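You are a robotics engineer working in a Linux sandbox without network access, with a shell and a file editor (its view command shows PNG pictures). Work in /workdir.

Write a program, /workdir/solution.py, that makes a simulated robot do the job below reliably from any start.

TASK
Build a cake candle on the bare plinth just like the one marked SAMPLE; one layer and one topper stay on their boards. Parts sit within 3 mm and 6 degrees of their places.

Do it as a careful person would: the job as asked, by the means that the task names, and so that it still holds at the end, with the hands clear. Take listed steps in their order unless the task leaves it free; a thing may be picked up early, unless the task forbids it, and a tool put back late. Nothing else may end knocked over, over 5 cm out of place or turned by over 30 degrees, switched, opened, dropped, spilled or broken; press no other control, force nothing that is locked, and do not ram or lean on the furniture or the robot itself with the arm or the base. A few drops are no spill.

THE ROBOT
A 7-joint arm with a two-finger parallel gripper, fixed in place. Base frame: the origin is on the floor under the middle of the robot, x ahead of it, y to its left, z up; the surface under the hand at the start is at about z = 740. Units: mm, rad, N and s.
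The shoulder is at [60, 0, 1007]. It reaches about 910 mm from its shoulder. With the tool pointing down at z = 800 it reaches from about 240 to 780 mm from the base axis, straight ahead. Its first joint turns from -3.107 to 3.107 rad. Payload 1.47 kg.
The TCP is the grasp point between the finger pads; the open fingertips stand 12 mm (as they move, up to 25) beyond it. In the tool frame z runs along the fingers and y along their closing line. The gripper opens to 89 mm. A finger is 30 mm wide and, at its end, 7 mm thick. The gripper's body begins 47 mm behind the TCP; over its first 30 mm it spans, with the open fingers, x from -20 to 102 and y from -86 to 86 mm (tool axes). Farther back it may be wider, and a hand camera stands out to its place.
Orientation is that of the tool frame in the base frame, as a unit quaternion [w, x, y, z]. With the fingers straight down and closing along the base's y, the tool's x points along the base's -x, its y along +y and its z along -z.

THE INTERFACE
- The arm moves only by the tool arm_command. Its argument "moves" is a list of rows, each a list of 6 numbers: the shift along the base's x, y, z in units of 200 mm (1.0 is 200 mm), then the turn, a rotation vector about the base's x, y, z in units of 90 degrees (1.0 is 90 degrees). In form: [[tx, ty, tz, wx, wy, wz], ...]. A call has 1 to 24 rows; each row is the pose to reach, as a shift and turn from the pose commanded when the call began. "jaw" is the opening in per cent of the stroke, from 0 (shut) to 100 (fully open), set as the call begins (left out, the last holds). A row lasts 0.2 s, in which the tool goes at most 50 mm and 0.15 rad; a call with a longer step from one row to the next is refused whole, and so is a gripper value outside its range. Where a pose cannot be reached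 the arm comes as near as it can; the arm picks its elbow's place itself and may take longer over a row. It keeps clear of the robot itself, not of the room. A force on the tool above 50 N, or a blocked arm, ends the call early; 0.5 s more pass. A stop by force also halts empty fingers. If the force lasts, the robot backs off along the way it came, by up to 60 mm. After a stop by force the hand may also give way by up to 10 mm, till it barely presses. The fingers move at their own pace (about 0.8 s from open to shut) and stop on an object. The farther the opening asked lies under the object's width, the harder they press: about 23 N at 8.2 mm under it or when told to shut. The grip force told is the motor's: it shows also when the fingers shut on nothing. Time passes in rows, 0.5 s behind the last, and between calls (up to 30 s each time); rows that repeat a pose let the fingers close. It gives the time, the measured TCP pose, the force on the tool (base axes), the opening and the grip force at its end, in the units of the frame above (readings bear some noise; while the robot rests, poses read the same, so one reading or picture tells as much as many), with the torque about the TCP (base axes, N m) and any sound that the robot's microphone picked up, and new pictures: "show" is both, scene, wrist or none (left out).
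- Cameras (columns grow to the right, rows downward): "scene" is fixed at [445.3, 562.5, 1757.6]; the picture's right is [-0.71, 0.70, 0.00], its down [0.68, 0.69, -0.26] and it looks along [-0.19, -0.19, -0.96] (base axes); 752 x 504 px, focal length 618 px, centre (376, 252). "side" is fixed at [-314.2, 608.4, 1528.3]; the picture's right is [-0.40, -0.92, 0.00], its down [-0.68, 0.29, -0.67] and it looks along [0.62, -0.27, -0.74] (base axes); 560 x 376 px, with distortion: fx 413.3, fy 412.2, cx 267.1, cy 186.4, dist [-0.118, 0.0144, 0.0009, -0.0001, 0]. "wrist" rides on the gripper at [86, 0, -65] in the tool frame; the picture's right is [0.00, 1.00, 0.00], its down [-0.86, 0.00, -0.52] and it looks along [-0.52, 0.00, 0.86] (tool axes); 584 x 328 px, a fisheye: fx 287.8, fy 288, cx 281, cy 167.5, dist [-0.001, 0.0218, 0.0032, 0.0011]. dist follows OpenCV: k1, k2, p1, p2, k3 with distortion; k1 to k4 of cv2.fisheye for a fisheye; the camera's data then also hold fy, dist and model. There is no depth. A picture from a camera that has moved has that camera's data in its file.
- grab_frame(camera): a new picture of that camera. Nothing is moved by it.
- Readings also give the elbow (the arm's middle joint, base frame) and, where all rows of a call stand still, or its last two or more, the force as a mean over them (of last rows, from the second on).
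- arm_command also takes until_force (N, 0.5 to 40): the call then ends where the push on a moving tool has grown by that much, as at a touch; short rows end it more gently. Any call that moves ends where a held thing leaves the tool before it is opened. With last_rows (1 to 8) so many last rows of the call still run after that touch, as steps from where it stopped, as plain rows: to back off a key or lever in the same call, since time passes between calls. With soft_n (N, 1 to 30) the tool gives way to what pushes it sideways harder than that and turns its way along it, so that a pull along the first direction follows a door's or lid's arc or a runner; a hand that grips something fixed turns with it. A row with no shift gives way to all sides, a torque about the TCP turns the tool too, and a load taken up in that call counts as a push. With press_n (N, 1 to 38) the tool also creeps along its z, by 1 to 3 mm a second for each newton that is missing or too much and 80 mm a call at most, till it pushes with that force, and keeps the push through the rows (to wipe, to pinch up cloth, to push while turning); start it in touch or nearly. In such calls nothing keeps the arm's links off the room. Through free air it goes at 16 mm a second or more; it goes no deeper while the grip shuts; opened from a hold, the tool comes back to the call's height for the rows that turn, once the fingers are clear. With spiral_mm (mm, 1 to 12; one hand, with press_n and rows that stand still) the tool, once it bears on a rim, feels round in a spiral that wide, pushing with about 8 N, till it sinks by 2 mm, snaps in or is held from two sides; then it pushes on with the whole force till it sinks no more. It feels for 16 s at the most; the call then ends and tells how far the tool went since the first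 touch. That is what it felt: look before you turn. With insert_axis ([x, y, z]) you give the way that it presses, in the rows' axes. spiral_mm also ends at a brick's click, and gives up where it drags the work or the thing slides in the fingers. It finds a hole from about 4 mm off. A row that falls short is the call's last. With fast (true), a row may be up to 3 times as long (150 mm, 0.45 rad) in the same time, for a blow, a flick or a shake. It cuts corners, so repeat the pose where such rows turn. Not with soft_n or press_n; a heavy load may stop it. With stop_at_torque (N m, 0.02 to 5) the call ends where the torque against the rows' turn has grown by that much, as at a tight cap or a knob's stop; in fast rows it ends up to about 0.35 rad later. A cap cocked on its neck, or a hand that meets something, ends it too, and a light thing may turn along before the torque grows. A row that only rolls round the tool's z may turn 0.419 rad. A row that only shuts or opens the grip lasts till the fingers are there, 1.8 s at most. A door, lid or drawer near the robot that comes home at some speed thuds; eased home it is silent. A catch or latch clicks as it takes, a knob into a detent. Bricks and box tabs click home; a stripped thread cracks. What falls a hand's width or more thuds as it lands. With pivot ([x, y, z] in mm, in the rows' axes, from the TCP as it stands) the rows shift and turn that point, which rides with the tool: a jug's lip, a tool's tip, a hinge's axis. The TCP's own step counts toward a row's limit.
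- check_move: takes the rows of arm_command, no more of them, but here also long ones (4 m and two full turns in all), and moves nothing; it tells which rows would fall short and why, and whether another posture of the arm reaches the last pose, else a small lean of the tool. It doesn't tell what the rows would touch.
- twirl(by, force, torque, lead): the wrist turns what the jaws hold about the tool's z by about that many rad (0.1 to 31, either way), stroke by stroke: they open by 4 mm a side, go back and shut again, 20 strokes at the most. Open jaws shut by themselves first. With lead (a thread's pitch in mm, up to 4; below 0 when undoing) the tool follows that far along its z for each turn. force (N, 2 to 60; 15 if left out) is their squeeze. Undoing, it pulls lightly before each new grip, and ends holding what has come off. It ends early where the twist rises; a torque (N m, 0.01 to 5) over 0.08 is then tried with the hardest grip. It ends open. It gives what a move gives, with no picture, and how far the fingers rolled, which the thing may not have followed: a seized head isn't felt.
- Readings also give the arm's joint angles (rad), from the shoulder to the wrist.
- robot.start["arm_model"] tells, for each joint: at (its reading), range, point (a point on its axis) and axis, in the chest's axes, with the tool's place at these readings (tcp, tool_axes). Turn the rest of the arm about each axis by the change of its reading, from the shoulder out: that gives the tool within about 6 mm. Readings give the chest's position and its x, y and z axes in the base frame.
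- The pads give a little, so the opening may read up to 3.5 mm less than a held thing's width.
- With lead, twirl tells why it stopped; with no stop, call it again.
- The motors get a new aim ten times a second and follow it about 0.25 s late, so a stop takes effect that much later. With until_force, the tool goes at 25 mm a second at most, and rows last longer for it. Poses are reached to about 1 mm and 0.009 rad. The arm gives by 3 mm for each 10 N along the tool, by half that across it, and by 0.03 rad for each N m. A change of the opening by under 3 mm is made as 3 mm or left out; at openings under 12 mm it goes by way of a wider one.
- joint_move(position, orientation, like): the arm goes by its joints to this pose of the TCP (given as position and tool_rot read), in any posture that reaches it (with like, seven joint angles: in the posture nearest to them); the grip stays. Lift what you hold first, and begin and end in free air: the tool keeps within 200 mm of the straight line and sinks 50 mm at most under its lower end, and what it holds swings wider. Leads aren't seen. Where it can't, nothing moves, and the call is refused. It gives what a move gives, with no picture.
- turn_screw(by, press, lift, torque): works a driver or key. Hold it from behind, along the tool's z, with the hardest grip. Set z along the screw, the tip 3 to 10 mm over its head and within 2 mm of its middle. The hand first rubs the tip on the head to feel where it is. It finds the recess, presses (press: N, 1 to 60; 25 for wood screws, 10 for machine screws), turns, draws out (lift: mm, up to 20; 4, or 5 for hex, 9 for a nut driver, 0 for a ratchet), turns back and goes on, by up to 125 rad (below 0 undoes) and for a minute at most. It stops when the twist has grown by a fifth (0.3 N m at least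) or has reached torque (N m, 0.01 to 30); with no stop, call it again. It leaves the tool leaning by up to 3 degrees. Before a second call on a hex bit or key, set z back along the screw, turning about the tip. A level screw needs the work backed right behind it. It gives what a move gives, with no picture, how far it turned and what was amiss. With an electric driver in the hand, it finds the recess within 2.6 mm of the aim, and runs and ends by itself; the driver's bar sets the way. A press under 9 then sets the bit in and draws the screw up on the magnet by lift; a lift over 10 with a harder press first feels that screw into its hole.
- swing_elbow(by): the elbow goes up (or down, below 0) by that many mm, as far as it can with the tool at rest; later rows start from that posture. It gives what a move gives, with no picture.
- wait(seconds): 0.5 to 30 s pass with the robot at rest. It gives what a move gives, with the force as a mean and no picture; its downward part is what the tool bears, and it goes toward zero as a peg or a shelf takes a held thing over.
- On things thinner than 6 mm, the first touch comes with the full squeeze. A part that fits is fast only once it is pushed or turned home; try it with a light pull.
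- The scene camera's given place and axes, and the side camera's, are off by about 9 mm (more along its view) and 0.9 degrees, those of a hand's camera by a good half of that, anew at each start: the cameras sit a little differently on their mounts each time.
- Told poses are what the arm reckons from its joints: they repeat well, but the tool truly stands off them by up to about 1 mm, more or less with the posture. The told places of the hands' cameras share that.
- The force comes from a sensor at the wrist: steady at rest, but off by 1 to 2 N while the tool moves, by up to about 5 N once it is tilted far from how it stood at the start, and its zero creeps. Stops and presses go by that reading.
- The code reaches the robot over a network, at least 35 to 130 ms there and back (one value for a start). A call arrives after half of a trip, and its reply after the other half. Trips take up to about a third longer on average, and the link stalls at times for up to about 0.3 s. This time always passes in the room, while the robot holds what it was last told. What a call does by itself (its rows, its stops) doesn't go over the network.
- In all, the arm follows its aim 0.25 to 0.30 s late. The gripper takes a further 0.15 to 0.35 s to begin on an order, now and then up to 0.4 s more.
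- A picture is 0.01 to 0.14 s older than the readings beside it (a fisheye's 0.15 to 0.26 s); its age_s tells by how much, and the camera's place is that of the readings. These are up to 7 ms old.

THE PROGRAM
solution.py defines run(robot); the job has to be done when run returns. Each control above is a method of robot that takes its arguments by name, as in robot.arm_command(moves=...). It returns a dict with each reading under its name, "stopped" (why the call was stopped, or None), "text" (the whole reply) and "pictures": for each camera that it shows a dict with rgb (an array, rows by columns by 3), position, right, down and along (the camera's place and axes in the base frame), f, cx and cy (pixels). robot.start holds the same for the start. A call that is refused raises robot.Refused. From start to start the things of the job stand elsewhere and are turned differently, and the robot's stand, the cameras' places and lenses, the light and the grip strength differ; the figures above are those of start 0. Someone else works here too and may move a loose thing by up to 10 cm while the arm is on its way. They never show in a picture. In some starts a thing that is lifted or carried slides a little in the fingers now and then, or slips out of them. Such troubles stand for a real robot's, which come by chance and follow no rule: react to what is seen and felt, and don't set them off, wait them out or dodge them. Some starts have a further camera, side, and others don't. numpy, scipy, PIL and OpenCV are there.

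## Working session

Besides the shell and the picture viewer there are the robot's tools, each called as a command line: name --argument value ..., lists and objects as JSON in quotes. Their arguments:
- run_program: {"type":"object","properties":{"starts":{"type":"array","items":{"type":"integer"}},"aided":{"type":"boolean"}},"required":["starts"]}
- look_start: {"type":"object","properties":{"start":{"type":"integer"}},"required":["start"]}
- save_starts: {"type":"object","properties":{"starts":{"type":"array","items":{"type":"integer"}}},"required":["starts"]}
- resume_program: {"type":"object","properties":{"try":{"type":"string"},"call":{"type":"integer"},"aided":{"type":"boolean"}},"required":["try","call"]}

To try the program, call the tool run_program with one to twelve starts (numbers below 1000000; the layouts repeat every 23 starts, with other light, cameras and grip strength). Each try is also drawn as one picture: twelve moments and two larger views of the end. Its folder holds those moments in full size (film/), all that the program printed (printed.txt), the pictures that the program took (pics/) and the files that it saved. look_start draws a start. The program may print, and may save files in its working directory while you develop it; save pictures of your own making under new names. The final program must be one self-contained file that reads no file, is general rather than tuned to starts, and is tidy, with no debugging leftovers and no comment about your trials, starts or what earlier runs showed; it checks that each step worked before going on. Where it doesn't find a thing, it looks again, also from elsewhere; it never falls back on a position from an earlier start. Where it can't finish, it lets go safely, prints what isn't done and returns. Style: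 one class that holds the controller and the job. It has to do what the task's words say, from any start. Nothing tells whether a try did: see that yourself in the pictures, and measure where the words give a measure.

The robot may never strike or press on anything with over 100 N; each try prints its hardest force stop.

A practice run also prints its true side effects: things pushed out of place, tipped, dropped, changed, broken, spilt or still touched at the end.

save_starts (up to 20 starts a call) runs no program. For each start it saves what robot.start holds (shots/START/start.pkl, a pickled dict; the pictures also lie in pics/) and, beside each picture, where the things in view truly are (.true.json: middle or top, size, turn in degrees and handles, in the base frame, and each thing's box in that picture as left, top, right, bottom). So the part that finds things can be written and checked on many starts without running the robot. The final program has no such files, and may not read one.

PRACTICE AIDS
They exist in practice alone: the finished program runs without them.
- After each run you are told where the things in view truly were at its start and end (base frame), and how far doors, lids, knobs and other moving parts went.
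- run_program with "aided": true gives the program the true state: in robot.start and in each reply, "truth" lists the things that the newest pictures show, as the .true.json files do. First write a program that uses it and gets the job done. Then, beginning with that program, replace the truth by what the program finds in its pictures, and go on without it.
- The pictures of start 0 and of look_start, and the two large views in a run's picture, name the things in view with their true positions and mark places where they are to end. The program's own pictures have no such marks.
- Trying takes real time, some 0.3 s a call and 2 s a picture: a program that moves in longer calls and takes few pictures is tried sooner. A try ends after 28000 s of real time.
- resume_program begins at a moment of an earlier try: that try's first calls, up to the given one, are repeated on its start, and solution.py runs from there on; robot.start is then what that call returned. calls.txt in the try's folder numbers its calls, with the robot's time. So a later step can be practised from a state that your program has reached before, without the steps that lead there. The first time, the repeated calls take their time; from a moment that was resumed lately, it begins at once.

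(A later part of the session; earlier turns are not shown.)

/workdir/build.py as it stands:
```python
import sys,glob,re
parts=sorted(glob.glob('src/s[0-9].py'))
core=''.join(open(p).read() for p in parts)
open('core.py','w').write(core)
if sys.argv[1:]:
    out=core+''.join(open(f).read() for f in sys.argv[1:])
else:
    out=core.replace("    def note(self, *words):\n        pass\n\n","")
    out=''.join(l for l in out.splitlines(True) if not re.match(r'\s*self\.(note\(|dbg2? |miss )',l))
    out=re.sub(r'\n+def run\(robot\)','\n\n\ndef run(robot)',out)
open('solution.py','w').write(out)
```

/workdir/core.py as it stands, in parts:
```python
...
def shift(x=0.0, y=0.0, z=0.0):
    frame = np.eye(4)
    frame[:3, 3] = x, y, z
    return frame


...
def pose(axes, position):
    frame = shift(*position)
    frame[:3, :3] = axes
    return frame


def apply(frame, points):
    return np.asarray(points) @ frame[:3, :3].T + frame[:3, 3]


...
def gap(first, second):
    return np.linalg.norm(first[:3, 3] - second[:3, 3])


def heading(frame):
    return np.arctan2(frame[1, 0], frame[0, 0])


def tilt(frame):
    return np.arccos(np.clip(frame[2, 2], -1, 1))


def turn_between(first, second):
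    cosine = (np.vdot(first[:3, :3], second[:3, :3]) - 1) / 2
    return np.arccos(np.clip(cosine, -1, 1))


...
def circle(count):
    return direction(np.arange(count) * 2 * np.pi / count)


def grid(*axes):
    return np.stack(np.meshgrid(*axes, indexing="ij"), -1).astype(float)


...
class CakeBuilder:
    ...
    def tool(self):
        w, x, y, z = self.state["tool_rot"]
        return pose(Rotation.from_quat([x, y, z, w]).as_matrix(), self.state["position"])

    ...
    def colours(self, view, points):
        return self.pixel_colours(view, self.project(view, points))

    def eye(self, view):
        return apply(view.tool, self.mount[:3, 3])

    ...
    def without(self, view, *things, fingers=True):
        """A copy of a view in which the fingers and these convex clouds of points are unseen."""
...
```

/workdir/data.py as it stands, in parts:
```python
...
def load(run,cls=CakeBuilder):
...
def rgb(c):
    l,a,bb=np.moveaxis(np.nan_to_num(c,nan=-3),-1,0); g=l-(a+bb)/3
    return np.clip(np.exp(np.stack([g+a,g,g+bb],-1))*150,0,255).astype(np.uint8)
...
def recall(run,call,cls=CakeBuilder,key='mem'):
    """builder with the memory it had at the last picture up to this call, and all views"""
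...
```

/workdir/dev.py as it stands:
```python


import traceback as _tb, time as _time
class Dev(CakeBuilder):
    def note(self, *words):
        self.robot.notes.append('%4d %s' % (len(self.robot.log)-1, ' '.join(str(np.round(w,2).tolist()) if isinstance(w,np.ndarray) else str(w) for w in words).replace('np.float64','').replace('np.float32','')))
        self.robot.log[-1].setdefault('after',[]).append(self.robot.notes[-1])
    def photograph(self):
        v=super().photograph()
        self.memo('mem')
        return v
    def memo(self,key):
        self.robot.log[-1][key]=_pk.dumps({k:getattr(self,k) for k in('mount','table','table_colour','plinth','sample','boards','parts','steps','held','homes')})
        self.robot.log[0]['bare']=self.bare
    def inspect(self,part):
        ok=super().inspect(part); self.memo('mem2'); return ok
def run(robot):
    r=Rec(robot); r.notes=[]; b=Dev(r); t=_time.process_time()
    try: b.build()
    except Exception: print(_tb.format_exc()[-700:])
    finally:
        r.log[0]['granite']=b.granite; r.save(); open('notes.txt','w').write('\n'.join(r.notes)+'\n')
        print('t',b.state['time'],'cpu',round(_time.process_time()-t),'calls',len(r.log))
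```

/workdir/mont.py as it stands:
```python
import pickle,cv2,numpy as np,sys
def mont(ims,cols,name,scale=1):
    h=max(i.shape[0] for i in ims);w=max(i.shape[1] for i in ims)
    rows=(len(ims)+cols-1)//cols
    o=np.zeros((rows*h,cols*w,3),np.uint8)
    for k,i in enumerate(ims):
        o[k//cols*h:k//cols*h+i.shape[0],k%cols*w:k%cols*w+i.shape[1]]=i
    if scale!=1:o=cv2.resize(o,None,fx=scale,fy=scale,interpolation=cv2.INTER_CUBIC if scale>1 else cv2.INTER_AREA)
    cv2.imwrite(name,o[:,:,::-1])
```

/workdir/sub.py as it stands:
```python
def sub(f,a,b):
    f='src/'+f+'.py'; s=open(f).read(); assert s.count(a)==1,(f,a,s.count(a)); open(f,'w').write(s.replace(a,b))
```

```bash
cd /workdir && ls shots | tr '\n' ' '; python3 - <<'E'
import json,glob
for d in glob.glob('shots/*'):
    n=int(d.split('/')[1]) if d.split('/')[1].isdigit() else -1
    if n%23==17:
        for f in glob.glob(d+'/pics/*.true.json'):
            T=json.load(open(f)); T=T if isinstance(T,list) else T.get('things',T)
            for t in T:
                if 'sample' in t['name'] or 'heart' in t['name'] or 'swirl' in t['name'] or 'macaron' == t['name'][-7:]: print(n,f[-16:],t)
E
```

```text
0 1 10 11 12 13 14 15 16 17 18 19 2 20 21 22 23 24 25 26 27 28 29 3 30 31 32 33 34 35 36 37 38 39 4 40 41 42 43 44 45 5 6 63 67 7 8 86 9 90 17 _wrist.true.json {'name': 'cream swirl', 'centre': [209.0, 615.0, 761.0], 'size': [22.0, 22.0, 18.0], 'yaw': -46.0, 'tilt': 0, 'foot_top_z': [752.0, 770.0], 'box': [550, -39, 575, -10]}
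17 _wrist.true.json {'name': 'cream swirl', 'centre': [560.0, 269.0, 761.0], 'size': [22.0, 22.0, 18.0], 'yaw': -46.0, 'tilt': 0, 'foot_top_z': [752.0, 770.0], 'box': [319, 171, 336, 187]}
17 _wrist.true.json {'name': 'wax macaron', 'centre': [595.0, 231.0, 756.0], 'size': [22.0, 22.0, 27.0], 'yaw': -46.0, 'tilt': 0, 'foot_top_z': [743.0, 770.0], 'box': [294, 192, 308, 208]}
17 _wrist.true.json {'name': 'wax heart', 'centre': [501.0, 241.0, 756.0], 'size': [23.0, 13.0, 32.0], 'yaw': -54.0, 'tilt': 0, 'foot_top_z': [740.0, 772.0], 'box': [303, 136, 319, 153]}
17 0_side.true.json {'name': 'cream swirl', 'centre': [209.0, 615.0, 761.0], 'size': [22.0, 22.0, 18.0], 'yaw': -46.0, 'tilt': 0, 'foot_top_z': [752.0, 770.0], 'box': [254, 152, 263, 160]}
17 0_side.true.json {'name': 'cream swirl', 'centre': [560.0, 269.0, 761.0], 'size': [22.0, 22.0, 18.0], 'yaw': -46.0, 'tilt': 0, 'foot_top_z': [752.0, 770.0], 'box': [271, 295, 283, 308]}
17 0_side.true.json {'name': 'wax macaron', 'centre': [595.0, 231.0, 756.0], 'size': [22.0, 22.0, 27.0], 'yaw': -46.0, 'tilt': 0, 'foot_top_z': [743.0, 770.0], 'box': [273, 317, 285, 332]}
17 0_side.true.json {'name': 'wax heart', 'centre': [501.0, 241.0, 756.0], 'size': [23.0, 13.0, 32.0], 'yaw': -54.0, 'tilt': 0, 'foot_top_z': [740.0, 772.0], 'box': [240, 286, 248, 301]}
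17 _scene.true.json {'name': 'cream swirl', 'centre': [209.0, 615.0, 761.0], 'size': [22.0, 22.0, 18.0], 'yaw': -46.0, 'tilt': 0, 'foot_top_z': [752.0, 770.0], 'box': [203, 369, 218, 384]}
17 _scene.true.json {'name': 'cream swirl', 'centre': [560.0, 269.0, 761.0], 'size': [22.0, 22.0, 18.0], 'yaw': -46.0, 'tilt': 0, 'foot_top_z': [752.0, 770.0], 'box': [407, 171, 420, 184]}
17 _scene.true.json {'name': 'wax macaron', 'centre': [595.0, 231.0, 756.0], 'size': [22.0, 22.0, 27.0], 'yaw': -46.0, 'tilt': 0, 'foot_top_z': [743.0, 770.0], 'box': [427, 157, 436, 165]}
17 _scene.true.json {'name': 'wax heart', 'centre': [501.0, 241.0, 756.0], 'size': [23.0, 13.0, 32.0], 'yaw': -54.0, 'tilt': 0, 'foot_top_z': [740.0, 772.0], 'box': [425, 199, 437, 212]}
63 _wrist.true.json {'name': 'cream swirl', 'centre': [209.0, 615.0, 761.0], 'size': [22.0, 22.0, 18.0], 'yaw': -46.0, 'tilt': 0, 'foot_top_z': [752.0, 770.0], 'box': [454, 62, 471, 80]}
63 _wrist.true.json {'name': 'cream swirl', 'centre': [560.0, 269.0, 761.0], 'size': [22.0, 22.0, 18.0], 'yaw': -46.0, 'tilt': 0, 'foot_top_z': [752.0, 770.0], 'box': [230, 248, 243, 260]}
63 _wrist.true.json {'name': 'wax macaron', 'centre': [595.0, 231.0, 756.0], 'size': [22.0, 22.0, 27.0], 'yaw': -46.0, 'tilt': 0, 'foot_top_z': [743.0, 770.0], 'box': [213, 260, 225, 272]}
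63 _wrist.true.json {'name': 'wax heart', 'centre': [501.0, 241.0, 756.0], 'size': [23.0, 13.0, 32.0], 'yaw': -54.0, 'tilt': 0, 'foot_top_z': [740.0, 772.0], 'box': [210, 224, 223, 240]}
63 0_side.true.json {'name': 'cream swirl', 'centre': [209.0, 615.0, 761.0], 'size': [22.0, 22.0, 18.0], 'yaw': -46.0, 'tilt': 0, 'foot_top_z': [752.0, 770.0], 'box': [230, 125, 239, 133]}
63 0_side.true.json {'name': 'cream swirl', 'centre': [560.0, 269.0, 761.0], 'size': [22.0, 22.0, 18.0], 'yaw': -46.0, 'tilt': 0, 'foot_top_z': [752.0, 770.0], 'box': [294, 280, 305, 291]}
63 0_side.true.json {'name': 'wax macaron', 'centre': [595.0, 231.0, 756.0], 'size': [22.0, 22.0, 27.0], 'yaw': -46.0, 'tilt': 0, 'foot_top_z': [743.0, 770.0], 'box': [303, 301, 314, 313]}
63 0_side.true.json {'name': 'wax heart', 'centre': [501.0, 241.0, 756.0], 'size': [23.0, 13.0, 32.0], 'yaw': -54.0, 'tilt': 0, 'foot_top_z': [740.0, 772.0], 'box': [265, 277, 272, 290]}
63 _scene.true.json {'name': 'cream swirl', 'centre': [209.0, 615.0, 761.0], 'size': [22.0, 22.0, 18.0], 'yaw': -46.0, 'tilt': 0, 'foot_top_z': [752.0, 770.0], 'box': [168, 288, 183, 303]}
63 _scene.true.json {'name': 'cream swirl', 'centre': [560.0, 269.0, 761.0], 'size': [22.0, 22.0, 18.0], 'yaw': -46.0, 'tilt': 0, 'foot_top_z': [752.0, 770.0], 'box': [464, 190, 478, 204]}
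63 _scene.true.json {'name': 'wax macaron', 'centre': [595.0, 231.0, 756.0], 'size': [22.0, 22.0, 27.0], 'yaw': -46.0, 'tilt': 0, 'foot_top_z': [743.0, 770.0], 'box': [494, 179, 509, 195]}
63 _scene.true.json {'name': 'wax heart', 'centre': [501.0, 241.0, 756.0], 'size': [23.0, 13.0, 32.0], 'yaw': -54.0, 'tilt': 0, 'foot_top_z': [740.0, 772.0], 'box': [465, 229, 480, 241]}
86 _wrist.true.json {'name': 'cream swirl', 'centre': [209.0, 615.0, 761.0], 'size': [22.0, 22.0, 18.0], 'yaw': -46.0, 'tilt': 0, 'foot_top_z': [752.0, 770.0], 'box': [473, 35, 490, 54]}
86 _wrist.true.json {'name': 'cream swirl', 'centre': [560.0, 269.0, 761.0], 'size': [22.0, 22.0, 18.0], 'yaw': -46.0, 'tilt': 0, 'foot_top_z': [752.0, 770.0], 'box': [257, 218, 270, 231]}
86 _wrist.true.json {'name': 'wax macaron', 'centre': [595.0, 231.0, 756.0], 'size': [22.0, 22.0, 27.0], 'yaw': -46.0, 'tilt': 0, 'foot_top_z': [743.0, 770.0], 'box': [240, 233, 251, 245]}
86 _wrist.true.json {'name': 'wax heart', 'centre': [501.0, 241.0, 756.0], 'size': [23.0, 13.0, 32.0], 'yaw': -54.0, 'tilt': 0, 'foot_top_z': [740.0, 772.0], 'box': [240, 193, 252, 208]}
86 0_side.true.json {'name': 'cream swirl', 'centre': [209.0, 615.0, 761.0], 'size': [22.0, 22.0, 18.0], 'yaw': -46.0, 'tilt': 0, 'foot_top_z': [752.0, 770.0], 'box': [208, 155, 217, 164]}
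86 0_side.true.json {'name': 'cream swirl', 'centre': [560.0, 269.0, 761.0], 'size': [22.0, 22.0, 18.0], 'yaw': -46.0, 'tilt': 0, 'foot_top_z': [752.0, 770.0], 'box': [290, 292, 303, 305]}
86 0_side.true.json {'name': 'wax macaron', 'centre': [595.0, 231.0, 756.0], 'size': [22.0, 22.0, 27.0], 'yaw': -46.0, 'tilt': 0, 'foot_top_z': [743.0, 770.0], 'box': [302, 312, 315, 326]}
86 0_side.true.json {'name': 'wax heart', 'centre': [501.0, 241.0, 756.0], 'size': [23.0, 13.0, 32.0], 'yaw': -54.0, 'tilt': 0, 'foot_top_z': [740.0, 772.0], 'box': [258, 293, 266, 308]}
86 _scene.true.json {'name': 'cream swirl', 'centre': [209.0, 615.0, 761.0], 'size': [22.0, 22.0, 18.0], 'yaw': -46.0, 'tilt': 0, 'foot_top_z': [752.0, 770.0], 'box': [235, 152, 250, 166]}
86 _scene.true.json {'name': 'cream swirl', 'centre': [560.0, 269.0, 761.0], 'size': [22.0, 22.0, 18.0], 'yaw': -46.0, 'tilt': 0, 'foot_top_z': [752.0, 770.0], 'box': [522, 251, 537, 265]}
86 _scene.true.json {'name': 'wax macaron', 'centre': [595.0, 231.0, 756.0], 'size': [22.0, 22.0, 27.0], 'yaw': -46.0, 'tilt': 0, 'foot_top_z': [743.0, 770.0], 'box': [554, 262, 570, 276]}
86 _scene.true.json {'name': 'wax heart', 'centre': [501.0, 241.0, 756.0], 'size': [23.0, 13.0, 32.0], 'yaw': -54.0, 'tilt': 0, 'foot_top_z': [740.0, 772.0], 'box': [498, 282, 513, 294]}
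40 _wrist.true.json {'name': 'cream swirl', 'centre': [209.0, 615.0, 761.0], 'size': [22.0, 22.0, 18.0], 'yaw': -46.0, 'tilt': 0, 'foot_top_z': [752.0, 770.0], 'box': [485, -68, 513, -40]}
40 _wrist.true.json {'name': 'cream swirl', 'centre': [560.0, 269.0, 761.0], 'size': [22.0, 22.0, 18.0], 'yaw': -46.0, 'tilt': 0, 'foot_top_z': [752.0, 770.0], 'box': [226, 171, 243, 187]}
40 _wrist.true.json {'name': 'wax macaron', 'centre': [595.0, 231.0, 756.0], 'size': [22.0, 22.0, 27.0], 'yaw': -46.0, 'tilt': 0, 'foot_top_z': [743.0, 770.0], 'box': [205, 193, 219, 209]}
40 _wrist.true.json {'name': 'wax heart', 'centre': [501.0, 241.0, 756.0], 'size': [23.0, 13.0, 32.0], 'yaw': -54.0, 'tilt': 0, 'foot_top_z': [740.0, 772.0], 'box': [201, 136, 218, 154]}
40 _wrist.true.json {'name': 'sample cake candle', 'centre': [572.0, 632.0, 791.0], 'size': [172.0, 80.0, 103.0], 'yaw': -35.0, 'tilt': 0, 'foot_top_z': [740.0, 843.0], 'box': [407, 128, 511, 246]}
40 0_side.true.json {'name': 'cream swirl', 'centre': [209.0, 615.0, 761.0], 'size': [22.0, 22.0, 18.0], 'yaw': -46.0, 'tilt': 0, 'foot_top_z': [752.0, 770.0], 'box': [161, 293, 175, 305]}
40 0_side.true.json {'name': 'cream swirl', 'centre': [560.0, 269.0, 761.0], 'size': [22.0, 22.0, 18.0], 'yaw': -46.0, 'tilt': 0, 'foot_top_z': [752.0, 770.0], 'box': [298, 139, 308, 148]}
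40 0_side.true.json {'name': 'wax macaron', 'centre': [595.0, 231.0, 756.0], 'size': [22.0, 22.0, 27.0], 'yaw': -46.0, 'tilt': 0, 'foot_top_z': [743.0, 770.0], 'box': [310, 126, 319, 136]}
40 0_side.true.json {'name': 'wax heart', 'centre': [501.0, 241.0, 756.0], 'size': [23.0, 13.0, 32.0], 'yaw': -54.0, 'tilt': 0, 'foot_top_z': [740.0, 772.0], 'box': [316, 152, 325, 165]}
40 0_side.true.json {'name': 'sample cake candle', 'centre': [572.0, 632.0, 791.0], 'size': [172.0, 80.0, 103.0], 'yaw': -35.0, 'tilt': 0, 'foot_top_z': [740.0, 843.0], 'box': [119, 120, 184, 194]}
40 _scene.true.json {'name': 'cream swirl', 'centre': [209.0, 615.0, 761.0], 'size': [22.0, 22.0, 18.0], 'yaw': -46.0, 'tilt': 0, 'foot_top_z': [752.0, 770.0], 'box': [556, 269, 573, 285]}
40 _scene.true.json {'name': 'cream swirl', 'centre': [560.0, 269.0, 761.0], 'size': [22.0, 22.0, 18.0], 'yaw': -46.0, 'tilt': 0, 'foot_top_z': [752.0, 770.0], 'box': [231, 271, 247, 286]}
40 _scene.true.json {'name': 'wax macaron', 'centre': [595.0, 231.0, 756.0], 'size': [22.0, 22.0, 27.0], 'yaw': -46.0, 'tilt': 0, 'foot_top_z': [743.0, 770.0], 'box': [196, 269, 212, 285]}
40 _scene.true.json {'name': 'wax heart', 'centre': [501.0, 241.0, 756.0], 'size': [23.0, 13.0, 32.0], 'yaw': -54.0, 'tilt': 0, 'foot_top_z': [740.0, 772.0], 'box': [247, 234, 262, 246]}
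40 _scene.true.json {'name': 'sample cake candle', 'centre': [572.0, 632.0, 791.0], 'size': [172.0, 80.0, 103.0], 'yaw': -35.0, 'tilt': 0, 'foot_top_z': [740.0, 843.0], 'box': [339, 423, 470, 502]}
```

```bash
cd /workdir && cat > t72.py <<'E'
from data import *
rows=[]
for run in ('035_start447','035_start451'):
    b,V,L=recall(run,2000); Vs=list(V.values())
    def top(v,P,z):
        g=grid(np.arange(-16,16,0.16),np.arange(-16,16,0.16),[z])[:,:,0]
        return rgb(b.colours(v,apply(P,g)))
    def best(P,calls):
        c=P[:3,3]; cand=[v for v in Vs if calls[0]<=v.call<=calls[1] and np.isfinite(b.colours(b.without(v),c[None]+circle(6)*14)).all()]
        return min(cand,key=lambda v:np.linalg.norm((b.eye(v)-c)[:2])*2+np.linalg.norm(b.eye(v)-c))
    row=[]
    for al in (-52,-26,26,52):
        P=b.sample@shift(al,0,60); row.append(top(best(P,(0,2000)),P,8))
    for e in L:
        for n in e.get('after',[]):
            w=n.split()
            if w[1]=='close' and w[2] in('swirl','macaron','strawberry'):
                m=pickle.loads(e['mem']); v=V[int(w[0])]; p=min([p for p in m['parts'] if p.kind==w[2]],key=lambda p:gap(p.pose,v.tool))
                B=min(b.boards,key=lambda B:gap(B,p.pose)); row.append(top(v,pose(B[:3,:3],p.pose[:3,3]),8))
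    rows.append(np.hstack(row[:8]))
cv2.imwrite('v/tp.png',cv2.cvtColor(np.vstack(rows),cv2.COLOR_RGB2BGR))
E
python3 t72.py
```

```text
(no output)
```

View /workdir/v/tp.png

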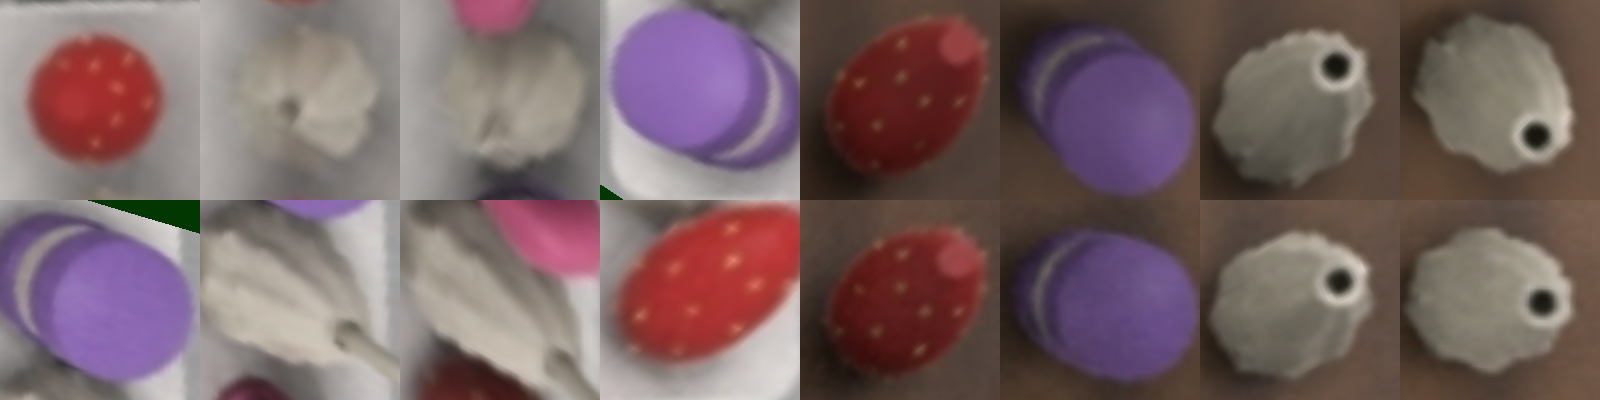

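```bash
cd /workdir && cp -r src src_v5 && python3 - <<'E'
from sub import sub
sub('s4','''        yaws = heading(self.plinth) + np.arange(8) * np.pi / 4
''','''        base = min((self.plinth, *self.boards), key=lambda base: gap(base, shift(*middle)))
        yaws = heading(base) + np.arange(2, 10) * np.pi / 4     # the first one across its row
''')
sub('s7','''                       + 9 * abs(tool[:3, 1] @ part.pose[:3, 2]))
''','''                       + 9 * np.linalg.norm(tool[:3, 1] @ part.pose[:3, 1:3]))
''')
sub('s7','''        goals.sort(key=lambda goal: turn_between(goal, start) + gap(goal, start) / 200)
''','''        # Closing across the cake, the fingers keep farthest from the wicks and the other toppers.
        row = 9 * self.plinth[:3, 0] * (on_cake and tilt(hold.part.pose) < 0.1)
        goals.sort(key=lambda goal: turn_between(goal, start) + gap(goal, start) / 200
                   + abs(goal[:3, 1] @ row))
''')
E
python3 build.py; timeout 250 python3 t30.py 5 10 0 80 | head -1; timeout 200 python3 t57.py 0 60 | head -1; timeout 120 python3 t45.py 180 0 24 | head -3; python3 build.py rec.py dev.py
```

```text
2 71 80 time [ 3.  7. 11.] actions [ 9 20 24 16  7  4]
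53 60 time [ 3.   7.1 11. ] actions [ 7  6 20 17  7  3]
24 24 time [ 5.  6. 12.] actions [ 0  0 23  1]
```

run_program --starts '[462,463,465,466,467,468,469,471,473,479,481,482]'

```text
start 462: the program ran to its end; ended at 525 s after 307 calls; force stops 0; side effects: none; picture: runs/036_start462/film.png
truly, at the start (base frame, mm): cake plinth middle [390.0, 507.0, 791.0], turned -55.0 degrees; brown wax layer middle [616.0, 313.0, 758.0], turned -47.0 degrees; pink wax layer middle [498.0, 204.0, 758.0], turned -47.0 degrees; yellow wax layer middle [149.0, 616.0, 758.0], turned -23.0 degrees; cream wax layer middle [557.0, 258.0, 758.0], turned -47.0 degrees; white wax layer middle [181.0, 690.0, 758.0], turned -23.0 degrees; cream swirl middle [123.0, 556.0, 761.0], turned -23.0 degrees; cream swirl middle [450.0, 160.0, 761.0], turned -47.0 degrees; wax macaron middle [485.0, 121.0, 756.0], turned -47.0 degrees; wax heart middle [414.0, 198.0, 759.0], turned -47.0 degrees; wax strawberry middle [75.0, 576.0, 759.0], turned -23.0 degrees; wax blueberry middle [171.0, 535.0, 756.0], turned -23.0 degrees; strawberry layer board middle [167.0, 659.0, 751.0], turned -23.0 degrees
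truly, at the end (base frame, mm): cake plinth middle [390.0, 507.0, 791.0], turned -55.0 degrees; brown wax layer middle [390.0, 508.0, 762.0], turned -55.0 degrees; pink wax layer middle [390.0, 507.0, 774.0], turned -55.0 degrees; yellow wax layer middle [390.0, 508.0, 786.0], turned -55.0 degrees; cream wax layer middle [390.0, 508.0, 798.0], turned -55.0 degrees; white wax layer middle [390.0, 507.0, 810.0], turned -55.0 degrees; cream swirl middle [405.0, 487.0, 825.0], turned -54.0 degrees; cream swirl middle [376.0, 529.0, 825.0], turned -34.0 degrees; wax macaron middle [360.0, 550.0, 820.0], turned -54.0 degrees; wax heart middle [390.0, 507.0, 823.0], turned -54.0 degrees; wax strawberry middle [421.0, 465.0, 823.0], turned -54.0 degrees; wax blueberry middle [171.0, 535.0, 756.0], turned -23.0 degrees; strawberry layer board middle [167.0, 659.0, 751.0], turned -23.0 degrees; sample cake candle middle [540.0, 564.0, 791.0], turned -20.0 degrees; green wax layer middle [212.0, 763.0, 758.0], turned -23.0 degrees; macaron layer board middle [532.0, 235.0, 751.0], turned -47.0 degrees
The sample, from the bottom up: brown, pink, yellow, cream, white, heart, strawberry, macaron
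Setback: the yellow part slipped out of the fingers.
Setback: the white part slipped out of the fingers.
The cake candle is finished.
t 525.1 cpu 45 calls 308

start 463: the program ran to its end; ended at 581 s after 342 calls; force stops 0; side effects: none; picture: runs/036_start463/film.png
truly, at the start (base frame, mm): cake plinth middle [477.0, 354.0, 791.0], turned -13.0 degrees; brown wax layer middle [657.0, 234.0, 758.0], turned -44.0 degrees; pink wax layer middle [545.0, 119.0, 758.0], turned -44.0 degrees; yellow wax layer middle [275.0, 501.0, 758.0], turned -45.0 degrees; cream wax layer middle [601.0, 176.0, 758.0], turned -44.0 degrees; white wax layer middle [332.0, 558.0, 758.0], turned -45.0 degrees; cream swirl middle [229.0, 455.0, 761.0], turned -45.0 degrees; cream swirl middle [500.0, 71.0, 761.0], turned -44.0 degrees; wax macaron middle [537.0, 35.0, 756.0], turned -44.0 degrees; wax heart middle [462.0, 107.0, 759.0], turned -44.0 degrees; wax strawberry middle [192.0, 491.0, 759.0], turned -45.0 degrees; macaron layer board middle [577.0, 152.0, 751.0], turned -44.0 degrees
truly, at the end (base frame, mm): cake plinth middle [479.0, 411.0, 791.0], turned 0.0 degrees; brown wax layer middle [480.0, 411.0, 762.0], turned 0.0 degrees; pink wax layer middle [479.0, 412.0, 774.0], turned 0.0 degrees; yellow wax layer middle [479.0, 412.0, 786.0], turned 0.0 degrees; cream wax layer middle [479.0, 411.0, 798.0], turned 0.0 degrees; white wax layer middle [479.0, 411.0, 810.0], turned 1.0 degrees; cream swirl middle [453.0, 411.0, 825.0], turned 0.0 degrees; cream swirl middle [505.0, 411.0, 825.0], turned 0.0 degrees; wax macaron middle [427.0, 410.0, 820.0], turned 1.0 degrees; wax heart middle [479.0, 411.0, 823.0], turned 1.0 degrees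; wax strawberry middle [531.0, 412.0, 823.0], turned 0.0 degrees; wax blueberry middle [265.0, 418.0, 756.0], turned -45.0 degrees; sample cake candle middle [606.0, 502.0, 791.0], turned -81.0 degrees; strawberry layer board middle [308.0, 534.0, 751.0], turned -45.0 degrees; green wax layer middle [389.0, 614.0, 758.0], turned -45.0 degrees; macaron layer board middle [577.0, 152.0, 751.0], turned -44.0 degrees
Setback: the plinth was not found.
The sample, from the bottom up: brown, pink, yellow, cream, white, heart, strawberry, macaron
The cake candle is finished.
t 580.6 cpu 67 calls 343

start 465: the program ran to its end; ended at 432 s after 253 calls; force stops 0; side effects: none; picture: runs/036_start465/film.png
truly, at the start (base frame, mm): cake plinth middle [394.0, 354.0, 791.0], turned 32.0 degrees; brown wax layer middle [692.0, 198.0, 758.0], turned -66.0 degrees; pink wax layer middle [546.0, 134.0, 758.0], turned -66.0 degrees; yellow wax layer middle [233.0, 480.0, 758.0], turned -47.0 degrees; cream wax layer middle [619.0, 166.0, 758.0], turned -66.0 degrees; white wax layer middle [292.0, 534.0, 758.0], turned -47.0 degrees; cream swirl middle [184.0, 435.0, 761.0], turned -47.0 degrees; cream swirl middle [485.0, 108.0, 761.0], turned -66.0 degrees; wax macaron middle [506.0, 60.0, 756.0], turned -66.0 degrees; wax heart middle [464.0, 156.0, 759.0], turned -66.0 degrees; wax strawberry middle [149.0, 473.0, 759.0], turned -47.0 degrees; macaron layer board middle [588.0, 153.0, 751.0], turned -66.0 degrees
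truly, at the end (base frame, mm): cake plinth middle [394.0, 354.0, 791.0], turned 32.0 degrees; brown wax layer middle [394.0, 354.0, 762.0], turned 33.0 degrees; pink wax layer middle [394.0, 354.0, 774.0], turned 33.0 degrees; yellow wax layer middle [394.0, 355.0, 786.0], turned -147.0 degrees; cream wax layer middle [394.0, 354.0, 798.0], turned 32.0 degrees; white wax layer middle [394.0, 354.0, 810.0], turned -148.0 degrees; cream swirl middle [372.0, 341.0, 825.0], turned -147.0 degrees; cream swirl middle [416.0, 368.0, 825.0], turned 35.0 degrees; wax macaron middle [438.0, 382.0, 820.0], turned 34.0 degrees; wax heart middle [394.0, 354.0, 823.0], turned 33.0 degrees; wax strawberry middle [350.0, 327.0, 823.0], turned -147.0 degrees; wax blueberry middle [220.0, 397.0, 756.0], turned -47.0 degrees; strawberry layer board middle [267.0, 511.0, 751.0], turned -47.0 degrees; green wax layer middle [350.0, 589.0, 758.0], turned -47.0 degrees; sample cake candle middle [555.0, 488.0, 791.0], turned -70.0 degrees; macaron layer board middle [588.0, 153.0, 751.0], turned -66.0 degrees
The sample, from the bottom up: brown, pink, yellow, cream, white, heart, strawberry, macaron
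The cake candle is finished.
t 431.9 cpu 43 calls 254

start 466: the program ran to its end; ended at 438 s after 264 calls; force stops 0; side effects: none; picture: runs/036_start466/film.png
truly, at the start (base frame, mm): cake plinth middle [263.0, 412.0, 791.0], turned -141.0 degrees; brown wax layer middle [581.0, 360.0, 758.0], turned -44.0 degrees; pink wax layer middle [470.0, 245.0, 758.0], turned -44.0 degrees; yellow wax layer middle [147.0, 579.0, 758.0], turned -40.0 degrees; cream wax layer middle [526.0, 303.0, 758.0], turned -44.0 degrees; white wax layer middle [198.0, 641.0, 758.0], turned -40.0 degrees; cream swirl middle [105.0, 529.0, 761.0], turned -40.0 degrees; cream swirl middle [424.0, 198.0, 761.0], turned -44.0 degrees; wax macaron middle [461.0, 162.0, 756.0], turned -44.0 degrees; wax heart middle [386.0, 234.0, 759.0], turned -44.0 degrees; wax strawberry middle [65.0, 562.0, 759.0], turned -40.0 degrees; wax blueberry middle [145.0, 495.0, 756.0], turned -39.0 degrees; strawberry layer board middle [176.0, 615.0, 751.0], turned -40.0 degrees
truly, at the end (base frame, mm): cake plinth middle [263.0, 412.0, 791.0], turned -141.0 degrees; brown wax layer middle [263.0, 412.0, 762.0], turned 40.0 degrees; pink wax layer middle [264.0, 412.0, 774.0], turned 39.0 degrees; yellow wax layer middle [264.0, 413.0, 786.0], turned -140.0 degrees; cream wax layer middle [263.0, 412.0, 798.0], turned 39.0 degrees; white wax layer middle [264.0, 413.0, 810.0], turned -140.0 degrees; cream swirl middle [244.0, 396.0, 825.0], turned -140.0 degrees; cream swirl middle [284.0, 429.0, 825.0], turned 39.0 degrees; wax macaron middle [304.0, 446.0, 820.0], turned 39.0 degrees; wax heart middle [264.0, 412.0, 823.0], turned 39.0 degrees; wax strawberry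 middle [224.0, 380.0, 823.0], turned 41.0 degrees; wax blueberry middle [145.0, 495.0, 756.0], turned -39.0 degrees; strawberry layer board middle [176.0, 615.0, 751.0], turned -40.0 degrees; green wax layer middle [248.0, 703.0, 758.0], turned -40.0 degrees; sample cake candle middle [492.0, 576.0, 791.0], turned -70.0 degrees; macaron layer board middle [501.0, 278.0, 751.0], turned -44.0 degrees
The sample, from the bottom up: brown, pink, yellow, cream, white, heart, strawberry, macaron
The cake candle is finished.
t 437.6 cpu 41 calls 265

start 467: the program ran to its end; ended at 442 s after 251 calls; force stops 0; side effects: none; picture: runs/036_start467/film.png
truly, at the start (base frame, mm): cake plinth middle [451.0, 341.0, 791.0], turned -69.0 degrees; brown wax layer middle [724.0, 237.0, 758.0], turned -59.0 degrees; pink wax layer middle [586.0, 155.0, 758.0], turned -59.0 degrees; yellow wax layer middle [232.0, 527.0, 758.0], turned -27.0 degrees; cream wax layer middle [655.0, 196.0, 758.0], turned -59.0 degrees; white wax layer middle [268.0, 599.0, 758.0], turned -27.0 degrees; cream swirl middle [202.0, 468.0, 761.0], turned -27.0 degrees; cream swirl middle [530.0, 121.0, 761.0], turned -59.0 degrees; wax macaron middle [556.0, 76.0, 756.0], turned -59.0 degrees; wax heart middle [503.0, 166.0, 759.0], turned -59.0 degrees; wax strawberry middle [156.0, 492.0, 759.0], turned -27.0 degrees; wax blueberry middle [249.0, 445.0, 756.0], turned -27.0 degrees; macaron layer board middle [626.0, 178.0, 751.0], turned -59.0 degrees
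truly, at the end (base frame, mm): cake plinth middle [451.0, 341.0, 791.0], turned -69.0 degrees; brown wax layer middle [451.0, 342.0, 762.0], turned -70.0 degrees; pink wax layer middle [451.0, 341.0, 774.0], turned -69.0 degrees; yellow wax layer middle [451.0, 342.0, 786.0], turned -69.0 degrees; cream wax layer middle [452.0, 341.0, 798.0], turned -70.0 degrees; white wax layer middle [451.0, 342.0, 810.0], turned -69.0 degrees; cream swirl middle [461.0, 318.0, 825.0], turned -49.0 degrees; cream swirl middle [442.0, 366.0, 825.0], turned -68.0 degrees; wax macaron middle [433.0, 391.0, 820.0], turned -68.0 degrees; wax heart middle [451.0, 342.0, 823.0], turned -70.0 degrees; wax strawberry middle [470.0, 293.0, 823.0], turned -67.0 degrees; wax blueberry middle [249.0, 445.0, 756.0], turned -27.0 degrees; strawberry layer board middle [252.0, 569.0, 751.0], turned -27.0 degrees; sample cake candle middle [592.0, 468.0, 791.0], turned -69.0 degrees; green wax layer middle [304.0, 670.0, 758.0], turned -27.0 degrees; macaron layer board middle [626.0, 178.0, 751.0], turned -59.0 degrees
The sample, from the bottom up: brown, pink, yellow, cream, white, heart, strawberry, macaron
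The cake candle is finished.
t 441.4 cpu 41 calls 252

start 468: the program ran to its end; ended at 442 s after 253 calls; force stops 0; side effects: none; picture: runs/036_start468/film.png
truly, at the start (base frame, mm): cake plinth middle [477.0, 427.0, 791.0], turned 50.0 degrees; brown wax layer middle [737.0, 243.0, 758.0], turned -54.0 degrees; pink wax layer middle [607.0, 150.0, 758.0], turned -54.0 degrees; yellow wax layer middle [233.0, 534.0, 758.0], turned -31.0 degrees; cream wax layer middle [672.0, 196.0, 758.0], turned -54.0 degrees; white wax layer middle [274.0, 602.0, 758.0], turned -31.0 degrees; cream swirl middle [199.0, 477.0, 761.0], turned -31.0 degrees; cream swirl middle [553.0, 111.0, 761.0], turned -54.0 degrees; wax macaron middle [584.0, 69.0, 756.0], turned -54.0 degrees; wax heart middle [523.0, 153.0, 759.0], turned -54.0 degrees; wax strawberry middle [155.0, 504.0, 759.0], turned -31.0 degrees; wax blueberry middle [244.0, 450.0, 756.0], turned -31.0 degrees; strawberry layer board middle [257.0, 573.0, 751.0], turned -31.0 degrees
truly, at the end (base frame, mm): cake plinth middle [477.0, 427.0, 791.0], turned 50.0 degrees; brown wax layer middle [477.0, 427.0, 762.0], turned 50.0 degrees; pink wax layer middle [477.0, 427.0, 774.0], turned 49.0 degrees; yellow wax layer middle [477.0, 427.0, 786.0], turned -130.0 degrees; cream wax layer middle [477.0, 428.0, 798.0], turned 51.0 degrees; white wax layer middle [477.0, 427.0, 810.0], turned -130.0 degrees; cream swirl middle [460.0, 407.0, 825.0], turned -128.0 degrees; cream swirl middle [493.0, 446.0, 825.0], turned 53.0 degrees; wax macaron middle [510.0, 467.0, 820.0], turned 53.0 degrees; wax heart middle [477.0, 427.0, 823.0], turned 51.0 degrees; wax strawberry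 middle [444.0, 387.0, 823.0], turned -128.0 degrees; wax blueberry middle [244.0, 450.0, 756.0], turned -31.0 degrees; sample cake candle middle [634.0, 484.0, 791.0], turned -47.0 degrees; strawberry layer board middle [257.0, 573.0, 751.0], turned -31.0 degrees; green wax layer middle [316.0, 671.0, 758.0], turned -31.0 degrees; macaron layer board middle [643.0, 176.0, 751.0], turned -54.0 degrees
The sample, from the bottom up: brown, pink, yellow, cream, white, heart, strawberry, macaron
The cake candle is finished.
t 442.3 cpu 43 calls 254

start 469: the program ran to its end; ended at 449 s after 259 calls; force stops 0; side effects: none; picture: runs/036_start469/film.png
truly, at the start (base frame, mm): cake plinth middle [475.0, 438.0, 791.0], turned -46.0 degrees; brown wax layer middle [709.0, 310.0, 758.0], turned -46.0 degrees; pink wax layer middle [593.0, 200.0, 758.0], turned -46.0 degrees; yellow wax layer middle [218.0, 548.0, 758.0], turned -58.0 degrees; cream wax layer middle [651.0, 255.0, 758.0], turned -46.0 degrees; white wax layer middle [287.0, 590.0, 758.0], turned -58.0 degrees; cream swirl middle [162.0, 514.0, 761.0], turned -58.0 degrees; cream swirl middle [545.0, 154.0, 761.0], turned -46.0 degrees; wax macaron middle [581.0, 117.0, 756.0], turned -46.0 degrees; wax heart middle [510.0, 192.0, 759.0], turned -46.0 degrees; wax strawberry middle [135.0, 558.0, 759.0], turned -58.0 degrees; wax blueberry middle [189.0, 470.0, 756.0], turned -58.0 degrees; strawberry layer board middle [258.0, 572.0, 751.0], turned -58.0 degrees; green wax layer middle [355.0, 632.0, 758.0], turned -58.0 degrees; sample cake candle middle [568.0, 544.0, 791.0], turned -72.0 degrees; macaron layer board middle [627.0, 231.0, 751.0], turned -46.0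 degrees
truly, at the end (base frame, mm): cake plinth middle [475.0, 438.0, 791.0], turned -46.0 degrees; brown wax layer middle [475.0, 439.0, 762.0], turned -47.0 degrees; pink wax layer middle [475.0, 439.0, 774.0], turned -46.0 degrees; yellow wax layer middle [476.0, 438.0, 786.0], turned -46.0 degrees; cream wax layer middle [475.0, 439.0, 798.0], turned -46.0 degrees; white wax layer middle [475.0, 439.0, 810.0], turned -46.0 degrees; cream swirl middle [492.0, 420.0, 825.0], turned -44.0 degrees; cream swirl middle [457.0, 458.0, 825.0], turned -49.0 degrees; wax macaron middle [439.0, 476.0, 820.0], turned -49.0 degrees; wax heart middle [475.0, 439.0, 823.0], turned -45.0 degrees; wax strawberry middle [511.0, 401.0, 823.0], turned -44.0 degrees; green wax layer middle [355.0, 632.0, 758.0], turned -58.0 degrees; strawberry layer board middle [258.0, 572.0, 751.0], turned -58.0 degrees; sample cake candle middle [568.0, 544.0, 791.0], turned -72.0 degrees; wax blueberry middle [190.0, 470.0, 756.0], turned -58.0 degrees; macaron layer board middle [626.0, 231.0, 751.0], turned -47.0 degrees
The sample, from the bottom up: brown, pink, yellow, cream, white, heart, strawberry, macaron
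The cake candle is finished.
t 448.5 cpu 43 calls 260

start 471: the program ran to its end; ended at 507 s after 286 calls; force stops 0; side effects: none; picture: runs/036_start471/film.png
truly, at the start (base frame, mm): cake plinth middle [438.0, 579.0, 791.0], turned -21.0 degrees; brown wax layer middle [741.0, 399.0, 758.0], turned -66.0 degrees; pink wax layer middle [594.0, 334.0, 758.0], turned -66.0 degrees; yellow wax layer middle [183.0, 647.0, 758.0], turned -53.0 degrees; cream wax layer middle [667.0, 367.0, 758.0], turned -66.0 degrees; white wax layer middle [247.0, 694.0, 758.0], turned -53.0 degrees; cream swirl middle [130.0, 607.0, 761.0], turned -53.0 degrees; cream swirl middle [534.0, 307.0, 761.0], turned -66.0 degrees; wax macaron middle [555.0, 260.0, 756.0], turned -66.0 degrees; wax heart middle [513.0, 355.0, 759.0], turned -66.0 degrees; wax strawberry middle [99.0, 649.0, 759.0], turned -53.0 degrees; wax blueberry middle [161.0, 565.0, 756.0], turned -53.0 degrees; strawberry layer board middle [220.0, 674.0, 751.0], turned -53.0 degrees
truly, at the end (base frame, mm): cake plinth middle [438.0, 579.0, 791.0], turned -21.0 degrees; brown wax layer middle [438.0, 580.0, 762.0], turned -21.0 degrees; pink wax layer middle [438.0, 579.0, 774.0], turned -22.0 degrees; yellow wax layer middle [438.0, 580.0, 786.0], turned -21.0 degrees; cream wax layer middle [438.0, 579.0, 798.0], turned -21.0 degrees; white wax layer middle [439.0, 580.0, 810.0], turned -22.0 degrees; cream swirl middle [463.0, 570.0, 825.0], turned -21.0 degrees; cream swirl middle [414.0, 588.0, 825.0], turned -23.0 degrees; wax macaron middle [391.0, 598.0, 820.0], turned -24.0 degrees; wax heart middle [439.0, 579.0, 823.0], turned -21.0 degrees; wax strawberry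 middle [487.0, 561.0, 823.0], turned -23.0 degrees; green wax layer middle [311.0, 742.0, 758.0], turned -53.0 degrees; strawberry layer board middle [220.0, 674.0, 751.0], turned -53.0 degrees; wax blueberry middle [161.0, 565.0, 756.0], turned -53.0 degrees; sample cake candle middle [574.0, 676.0, 791.0], turned -58.0 degrees; macaron layer board middle [636.0, 353.0, 751.0], turned -66.0 degrees
The sample, from the bottom up: brown, pink, yellow, cream, white, heart, strawberry, macaron
The cake candle is finished.
t 506.6 cpu 55 calls 287

start 473: the program ran to its end; ended at 429 s after 255 calls; force stops 0; side effects: none; picture: runs/036_start473/film.png
truly, at the start (base frame, mm): cake plinth middle [414.0, 357.0, 791.0], turned -74.0 degrees; brown wax layer middle [721.0, 269.0, 758.0], turned -57.0 degrees; pink wax layer middle [587.0, 183.0, 758.0], turned -57.0 degrees; yellow wax layer middle [184.0, 519.0, 758.0], turned -61.0 degrees; cream wax layer middle [654.0, 226.0, 758.0], turned -57.0 degrees; white wax layer middle [254.0, 558.0, 758.0], turned -61.0 degrees; cream swirl middle [126.0, 488.0, 761.0], turned -61.0 degrees; cream swirl middle [531.0, 148.0, 761.0], turned -57.0 degrees; wax macaron middle [559.0, 104.0, 756.0], turned -57.0 degrees; wax heart middle [503.0, 192.0, 759.0], turned -57.0 degrees; wax strawberry middle [101.0, 533.0, 759.0], turned -61.0 degrees; wax blueberry middle [151.0, 442.0, 756.0], turned -61.0 degrees; strawberry layer board middle [224.0, 542.0, 751.0], turned -61.0 degrees; green wax layer middle [324.0, 596.0, 758.0], turned -61.0 degrees
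truly, at the end (base frame, mm): cake plinth middle [414.0, 357.0, 791.0], turned -74.0 degrees; brown wax layer middle [414.0, 357.0, 762.0], turned -74.0 degrees; pink wax layer middle [414.0, 357.0, 774.0], turned -74.0 degrees; yellow wax layer middle [414.0, 358.0, 786.0], turned -74.0 degrees; cream wax layer middle [414.0, 357.0, 798.0], turned -74.0 degrees; white wax layer middle [414.0, 357.0, 810.0], turned -74.0 degrees; cream swirl middle [421.0, 333.0, 825.0], turned -75.0 degrees; cream swirl middle [407.0, 383.0, 825.0], turned -76.0 degrees; wax macaron middle [400.0, 407.0, 820.0], turned -76.0 degrees; wax heart middle [414.0, 357.0, 823.0], turned -74.0 degrees; wax strawberry middle [428.0, 308.0, 823.0], turned -75.0 degrees; wax blueberry middle [151.0, 442.0, 756.0], turned -61.0 degrees; strawberry layer board middle [224.0, 542.0, 751.0], turned -61.0 degrees; green wax layer middle [324.0, 596.0, 758.0], turned -61.0 degrees; sample cake candle middle [554.0, 583.0, 791.0], turned -26.0 degrees; macaron layer board middle [625.0, 208.0, 751.0], turned -57.0 degrees
The sample, from the bottom up: brown, pink, yellow, cream, white, heart, strawberry, macaron
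The cake candle is finished.
t 429.0 cpu 41 calls 256

start 479: the program ran to its end; ended at 425 s after 256 calls; force stops 0; side effects: none; picture: runs/036_start479/film.png
truly, at the start (base frame, mm): cake plinth middle [335.0, 493.0, 791.0], turned -40.0 degrees; brown wax layer middle [611.0, 313.0, 758.0], turned -64.0 degrees; pink wax layer middle [467.0, 243.0, 758.0], turned -64.0 degrees; yellow wax layer middle [91.0, 564.0, 758.0], turned -48.0 degrees; cream wax layer middle [539.0, 278.0, 758.0], turned -64.0 degrees; white wax layer middle [151.0, 618.0, 758.0], turned -48.0 degrees; cream swirl middle [42.0, 520.0, 761.0], turned -48.0 degrees; cream swirl middle [407.0, 214.0, 761.0], turned -64.0 degrees; wax macaron middle [430.0, 168.0, 756.0], turned -64.0 degrees; wax heart middle [385.0, 261.0, 759.0], turned -64.0 degrees; wax strawberry middle [7.0, 559.0, 759.0], turned -48.0 degrees; macaron layer board middle [508.0, 263.0, 751.0], turned -64.0 degrees
truly, at the end (base frame, mm): cake plinth middle [335.0, 493.0, 791.0], turned -40.0 degrees; brown wax layer middle [335.0, 494.0, 762.0], turned -40.0 degrees; pink wax layer middle [335.0, 494.0, 774.0], turned -41.0 degrees; yellow wax layer middle [335.0, 493.0, 786.0], turned -40.0 degrees; cream wax layer middle [335.0, 494.0, 798.0], turned -40.0 degrees; white wax layer middle [335.0, 493.0, 810.0], turned -40.0 degrees; cream swirl middle [355.0, 477.0, 825.0], turned -40.0 degrees; cream swirl middle [315.0, 510.0, 825.0], turned -41.0 degrees; wax macaron middle [295.0, 527.0, 820.0], turned -40.0 degrees; wax heart middle [335.0, 493.0, 823.0], turned -40.0 degrees; wax strawberry middle [375.0, 460.0, 823.0], turned -40.0 degrees; wax blueberry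 middle [77.0, 481.0, 756.0], turned -48.0 degrees; strawberry layer board middle [125.0, 595.0, 751.0], turned -48.0 degrees; green wax layer middle [210.0, 671.0, 758.0], turned -48.0 degrees; sample cake candle middle [475.0, 576.0, 791.0], turned -72.0 degrees; macaron layer board middle [508.0, 263.0, 751.0], turned -64.0 degrees
The sample, from the bottom up: brown, pink, yellow, cream, white, heart, strawberry, macaron
The cake candle is finished.
t 425.3 cpu 42 calls 257

start 481: the program ran to its end; ended at 424 s after 257 calls; force stops 0; side effects: none; picture: runs/036_start481/film.png
truly, at the start (base frame, mm): cake plinth middle [425.0, 370.0, 791.0], turned 28.0 degrees; brown wax layer middle [693.0, 255.0, 758.0], turned -66.0 degrees; pink wax layer middle [546.0, 190.0, 758.0], turned -66.0 degrees; yellow wax layer middle [183.0, 498.0, 758.0], turned -50.0 degrees; cream wax layer middle [619.0, 222.0, 758.0], turned -66.0 degrees; white wax layer middle [244.0, 549.0, 758.0], turned -50.0 degrees; cream swirl middle [132.0, 456.0, 761.0], turned -50.0 degrees; cream swirl middle [486.0, 163.0, 761.0], turned -66.0 degrees; wax macaron middle [507.0, 116.0, 756.0], turned -66.0 degrees; wax heart middle [465.0, 211.0, 759.0], turned -66.0 degrees; wax strawberry middle [48.0, 525.0, 756.0], turned 131.0 degrees
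truly, at the end (base frame, mm): cake plinth middle [425.0, 371.0, 791.0], turned 28.0 degrees; brown wax layer middle [425.0, 370.0, 762.0], turned 28.0 degrees; pink wax layer middle [425.0, 371.0, 774.0], turned 28.0 degrees; yellow wax layer middle [426.0, 370.0, 786.0], turned -152.0 degrees; cream wax layer middle [425.0, 370.0, 798.0], turned 28.0 degrees; white wax layer middle [426.0, 371.0, 810.0], turned -152.0 degrees; cream swirl middle [403.0, 359.0, 825.0], turned -150.0 degrees; cream swirl middle [449.0, 383.0, 825.0], turned 25.0 degrees; wax macaron middle [380.0, 347.0, 820.0], turned 26.0 degrees; wax heart middle [426.0, 371.0, 823.0], turned -152.0 degrees; wax strawberry middle [471.0, 396.0, 823.0], turned 32.0 degrees; wax blueberry middle [165.0, 416.0, 756.0], turned -50.0 degrees; sample cake candle middle [537.0, 535.0, 791.0], turned -19.0 degrees; strawberry layer board middle [218.0, 527.0, 751.0], turned -50.0 degrees; green wax layer middle [306.0, 600.0, 758.0], turned -50.0 degrees; macaron layer board middle [589.0, 209.0, 751.0], turned -66.0 degrees
The sample, from the bottom up: brown, pink, yellow, cream, white, heart, strawberry, macaron
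The cake candle is finished.
t 424.0 cpu 43 calls 258

start 482: the program ran to its end; ended at 444 s after 270 calls; force stops 0; side effects: none; picture: runs/036_start482/film.png
truly, at the start (base frame, mm): cake plinth middle [292.0, 405.0, 791.0], turned -43.0 degrees; brown wax layer middle [585.0, 293.0, 758.0], turned -61.0 degrees; pink wax layer middle [445.0, 216.0, 758.0], turned -61.0 degrees; yellow wax layer middle [112.0, 510.0, 758.0], turned -43.0 degrees; cream wax layer middle [515.0, 254.0, 758.0], turned -61.0 degrees; white wax layer middle [167.0, 568.0, 758.0], turned -43.0 degrees; cream swirl middle [67.0, 462.0, 761.0], turned -43.0 degrees; cream swirl middle [387.0, 184.0, 761.0], turned -61.0 degrees; wax macaron middle [412.0, 139.0, 756.0], turned -61.0 degrees; wax heart middle [362.0, 230.0, 759.0], turned -61.0 degrees; wax strawberry middle [29.0, 497.0, 759.0], turned -43.0 degrees; wax blueberry middle [104.0, 426.0, 756.0], turned -43.0 degrees; sample cake candle middle [445.0, 580.0, 791.0], turned -51.0 degrees; strawberry layer board middle [144.0, 543.0, 751.0], turned -43.0 degrees; green wax layer middle [222.0, 626.0, 758.0], turned -43.0 degrees; macaron layer board middle [485.0, 238.0, 751.0], turned -61.0 degrees
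truly, at the end (base frame, mm): cake plinth middle [292.0, 405.0, 791.0], turned -43.0 degrees; brown wax layer middle [292.0, 405.0, 762.0], turned -42.0 degrees; pink wax layer middle [292.0, 404.0, 774.0], turned -43.0 degrees; yellow wax layer middle [292.0, 405.0, 786.0], turned -42.0 degrees; cream wax layer middle [292.0, 405.0, 798.0], turned -43.0 degrees; white wax layer middle [291.0, 405.0, 810.0], turned -42.0 degrees; cream swirl middle [311.0, 387.0, 825.0], turned -41.0 degrees; cream swirl middle [272.0, 422.0, 825.0], turned -44.0 degrees; wax macaron middle [252.0, 440.0, 820.0], turned -59.0 degrees; wax heart middle [292.0, 405.0, 823.0], turned -41.0 degrees; wax strawberry middle [330.0, 370.0, 823.0], turned -41.0 degrees; wax blueberry middle [105.0, 426.0, 756.0], turned -43.0 degrees; strawberry layer board middle [144.0, 543.0, 751.0], turned -43.0 degrees; green wax layer middle [222.0, 626.0, 758.0], turned -43.0 degrees; sample cake candle middle [445.0, 580.0, 791.0], turned -51.0 degrees; macaron layer board middle [485.0, 238.0, 751.0], turned -61.0 degrees
The sample, from the bottom up: brown, pink, yellow, cream, white, heart, strawberry, macaron
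Setback: the pink part slipped out of the fingers.
The cake candle is finished.
t 444.1 cpu 42 calls 271
```

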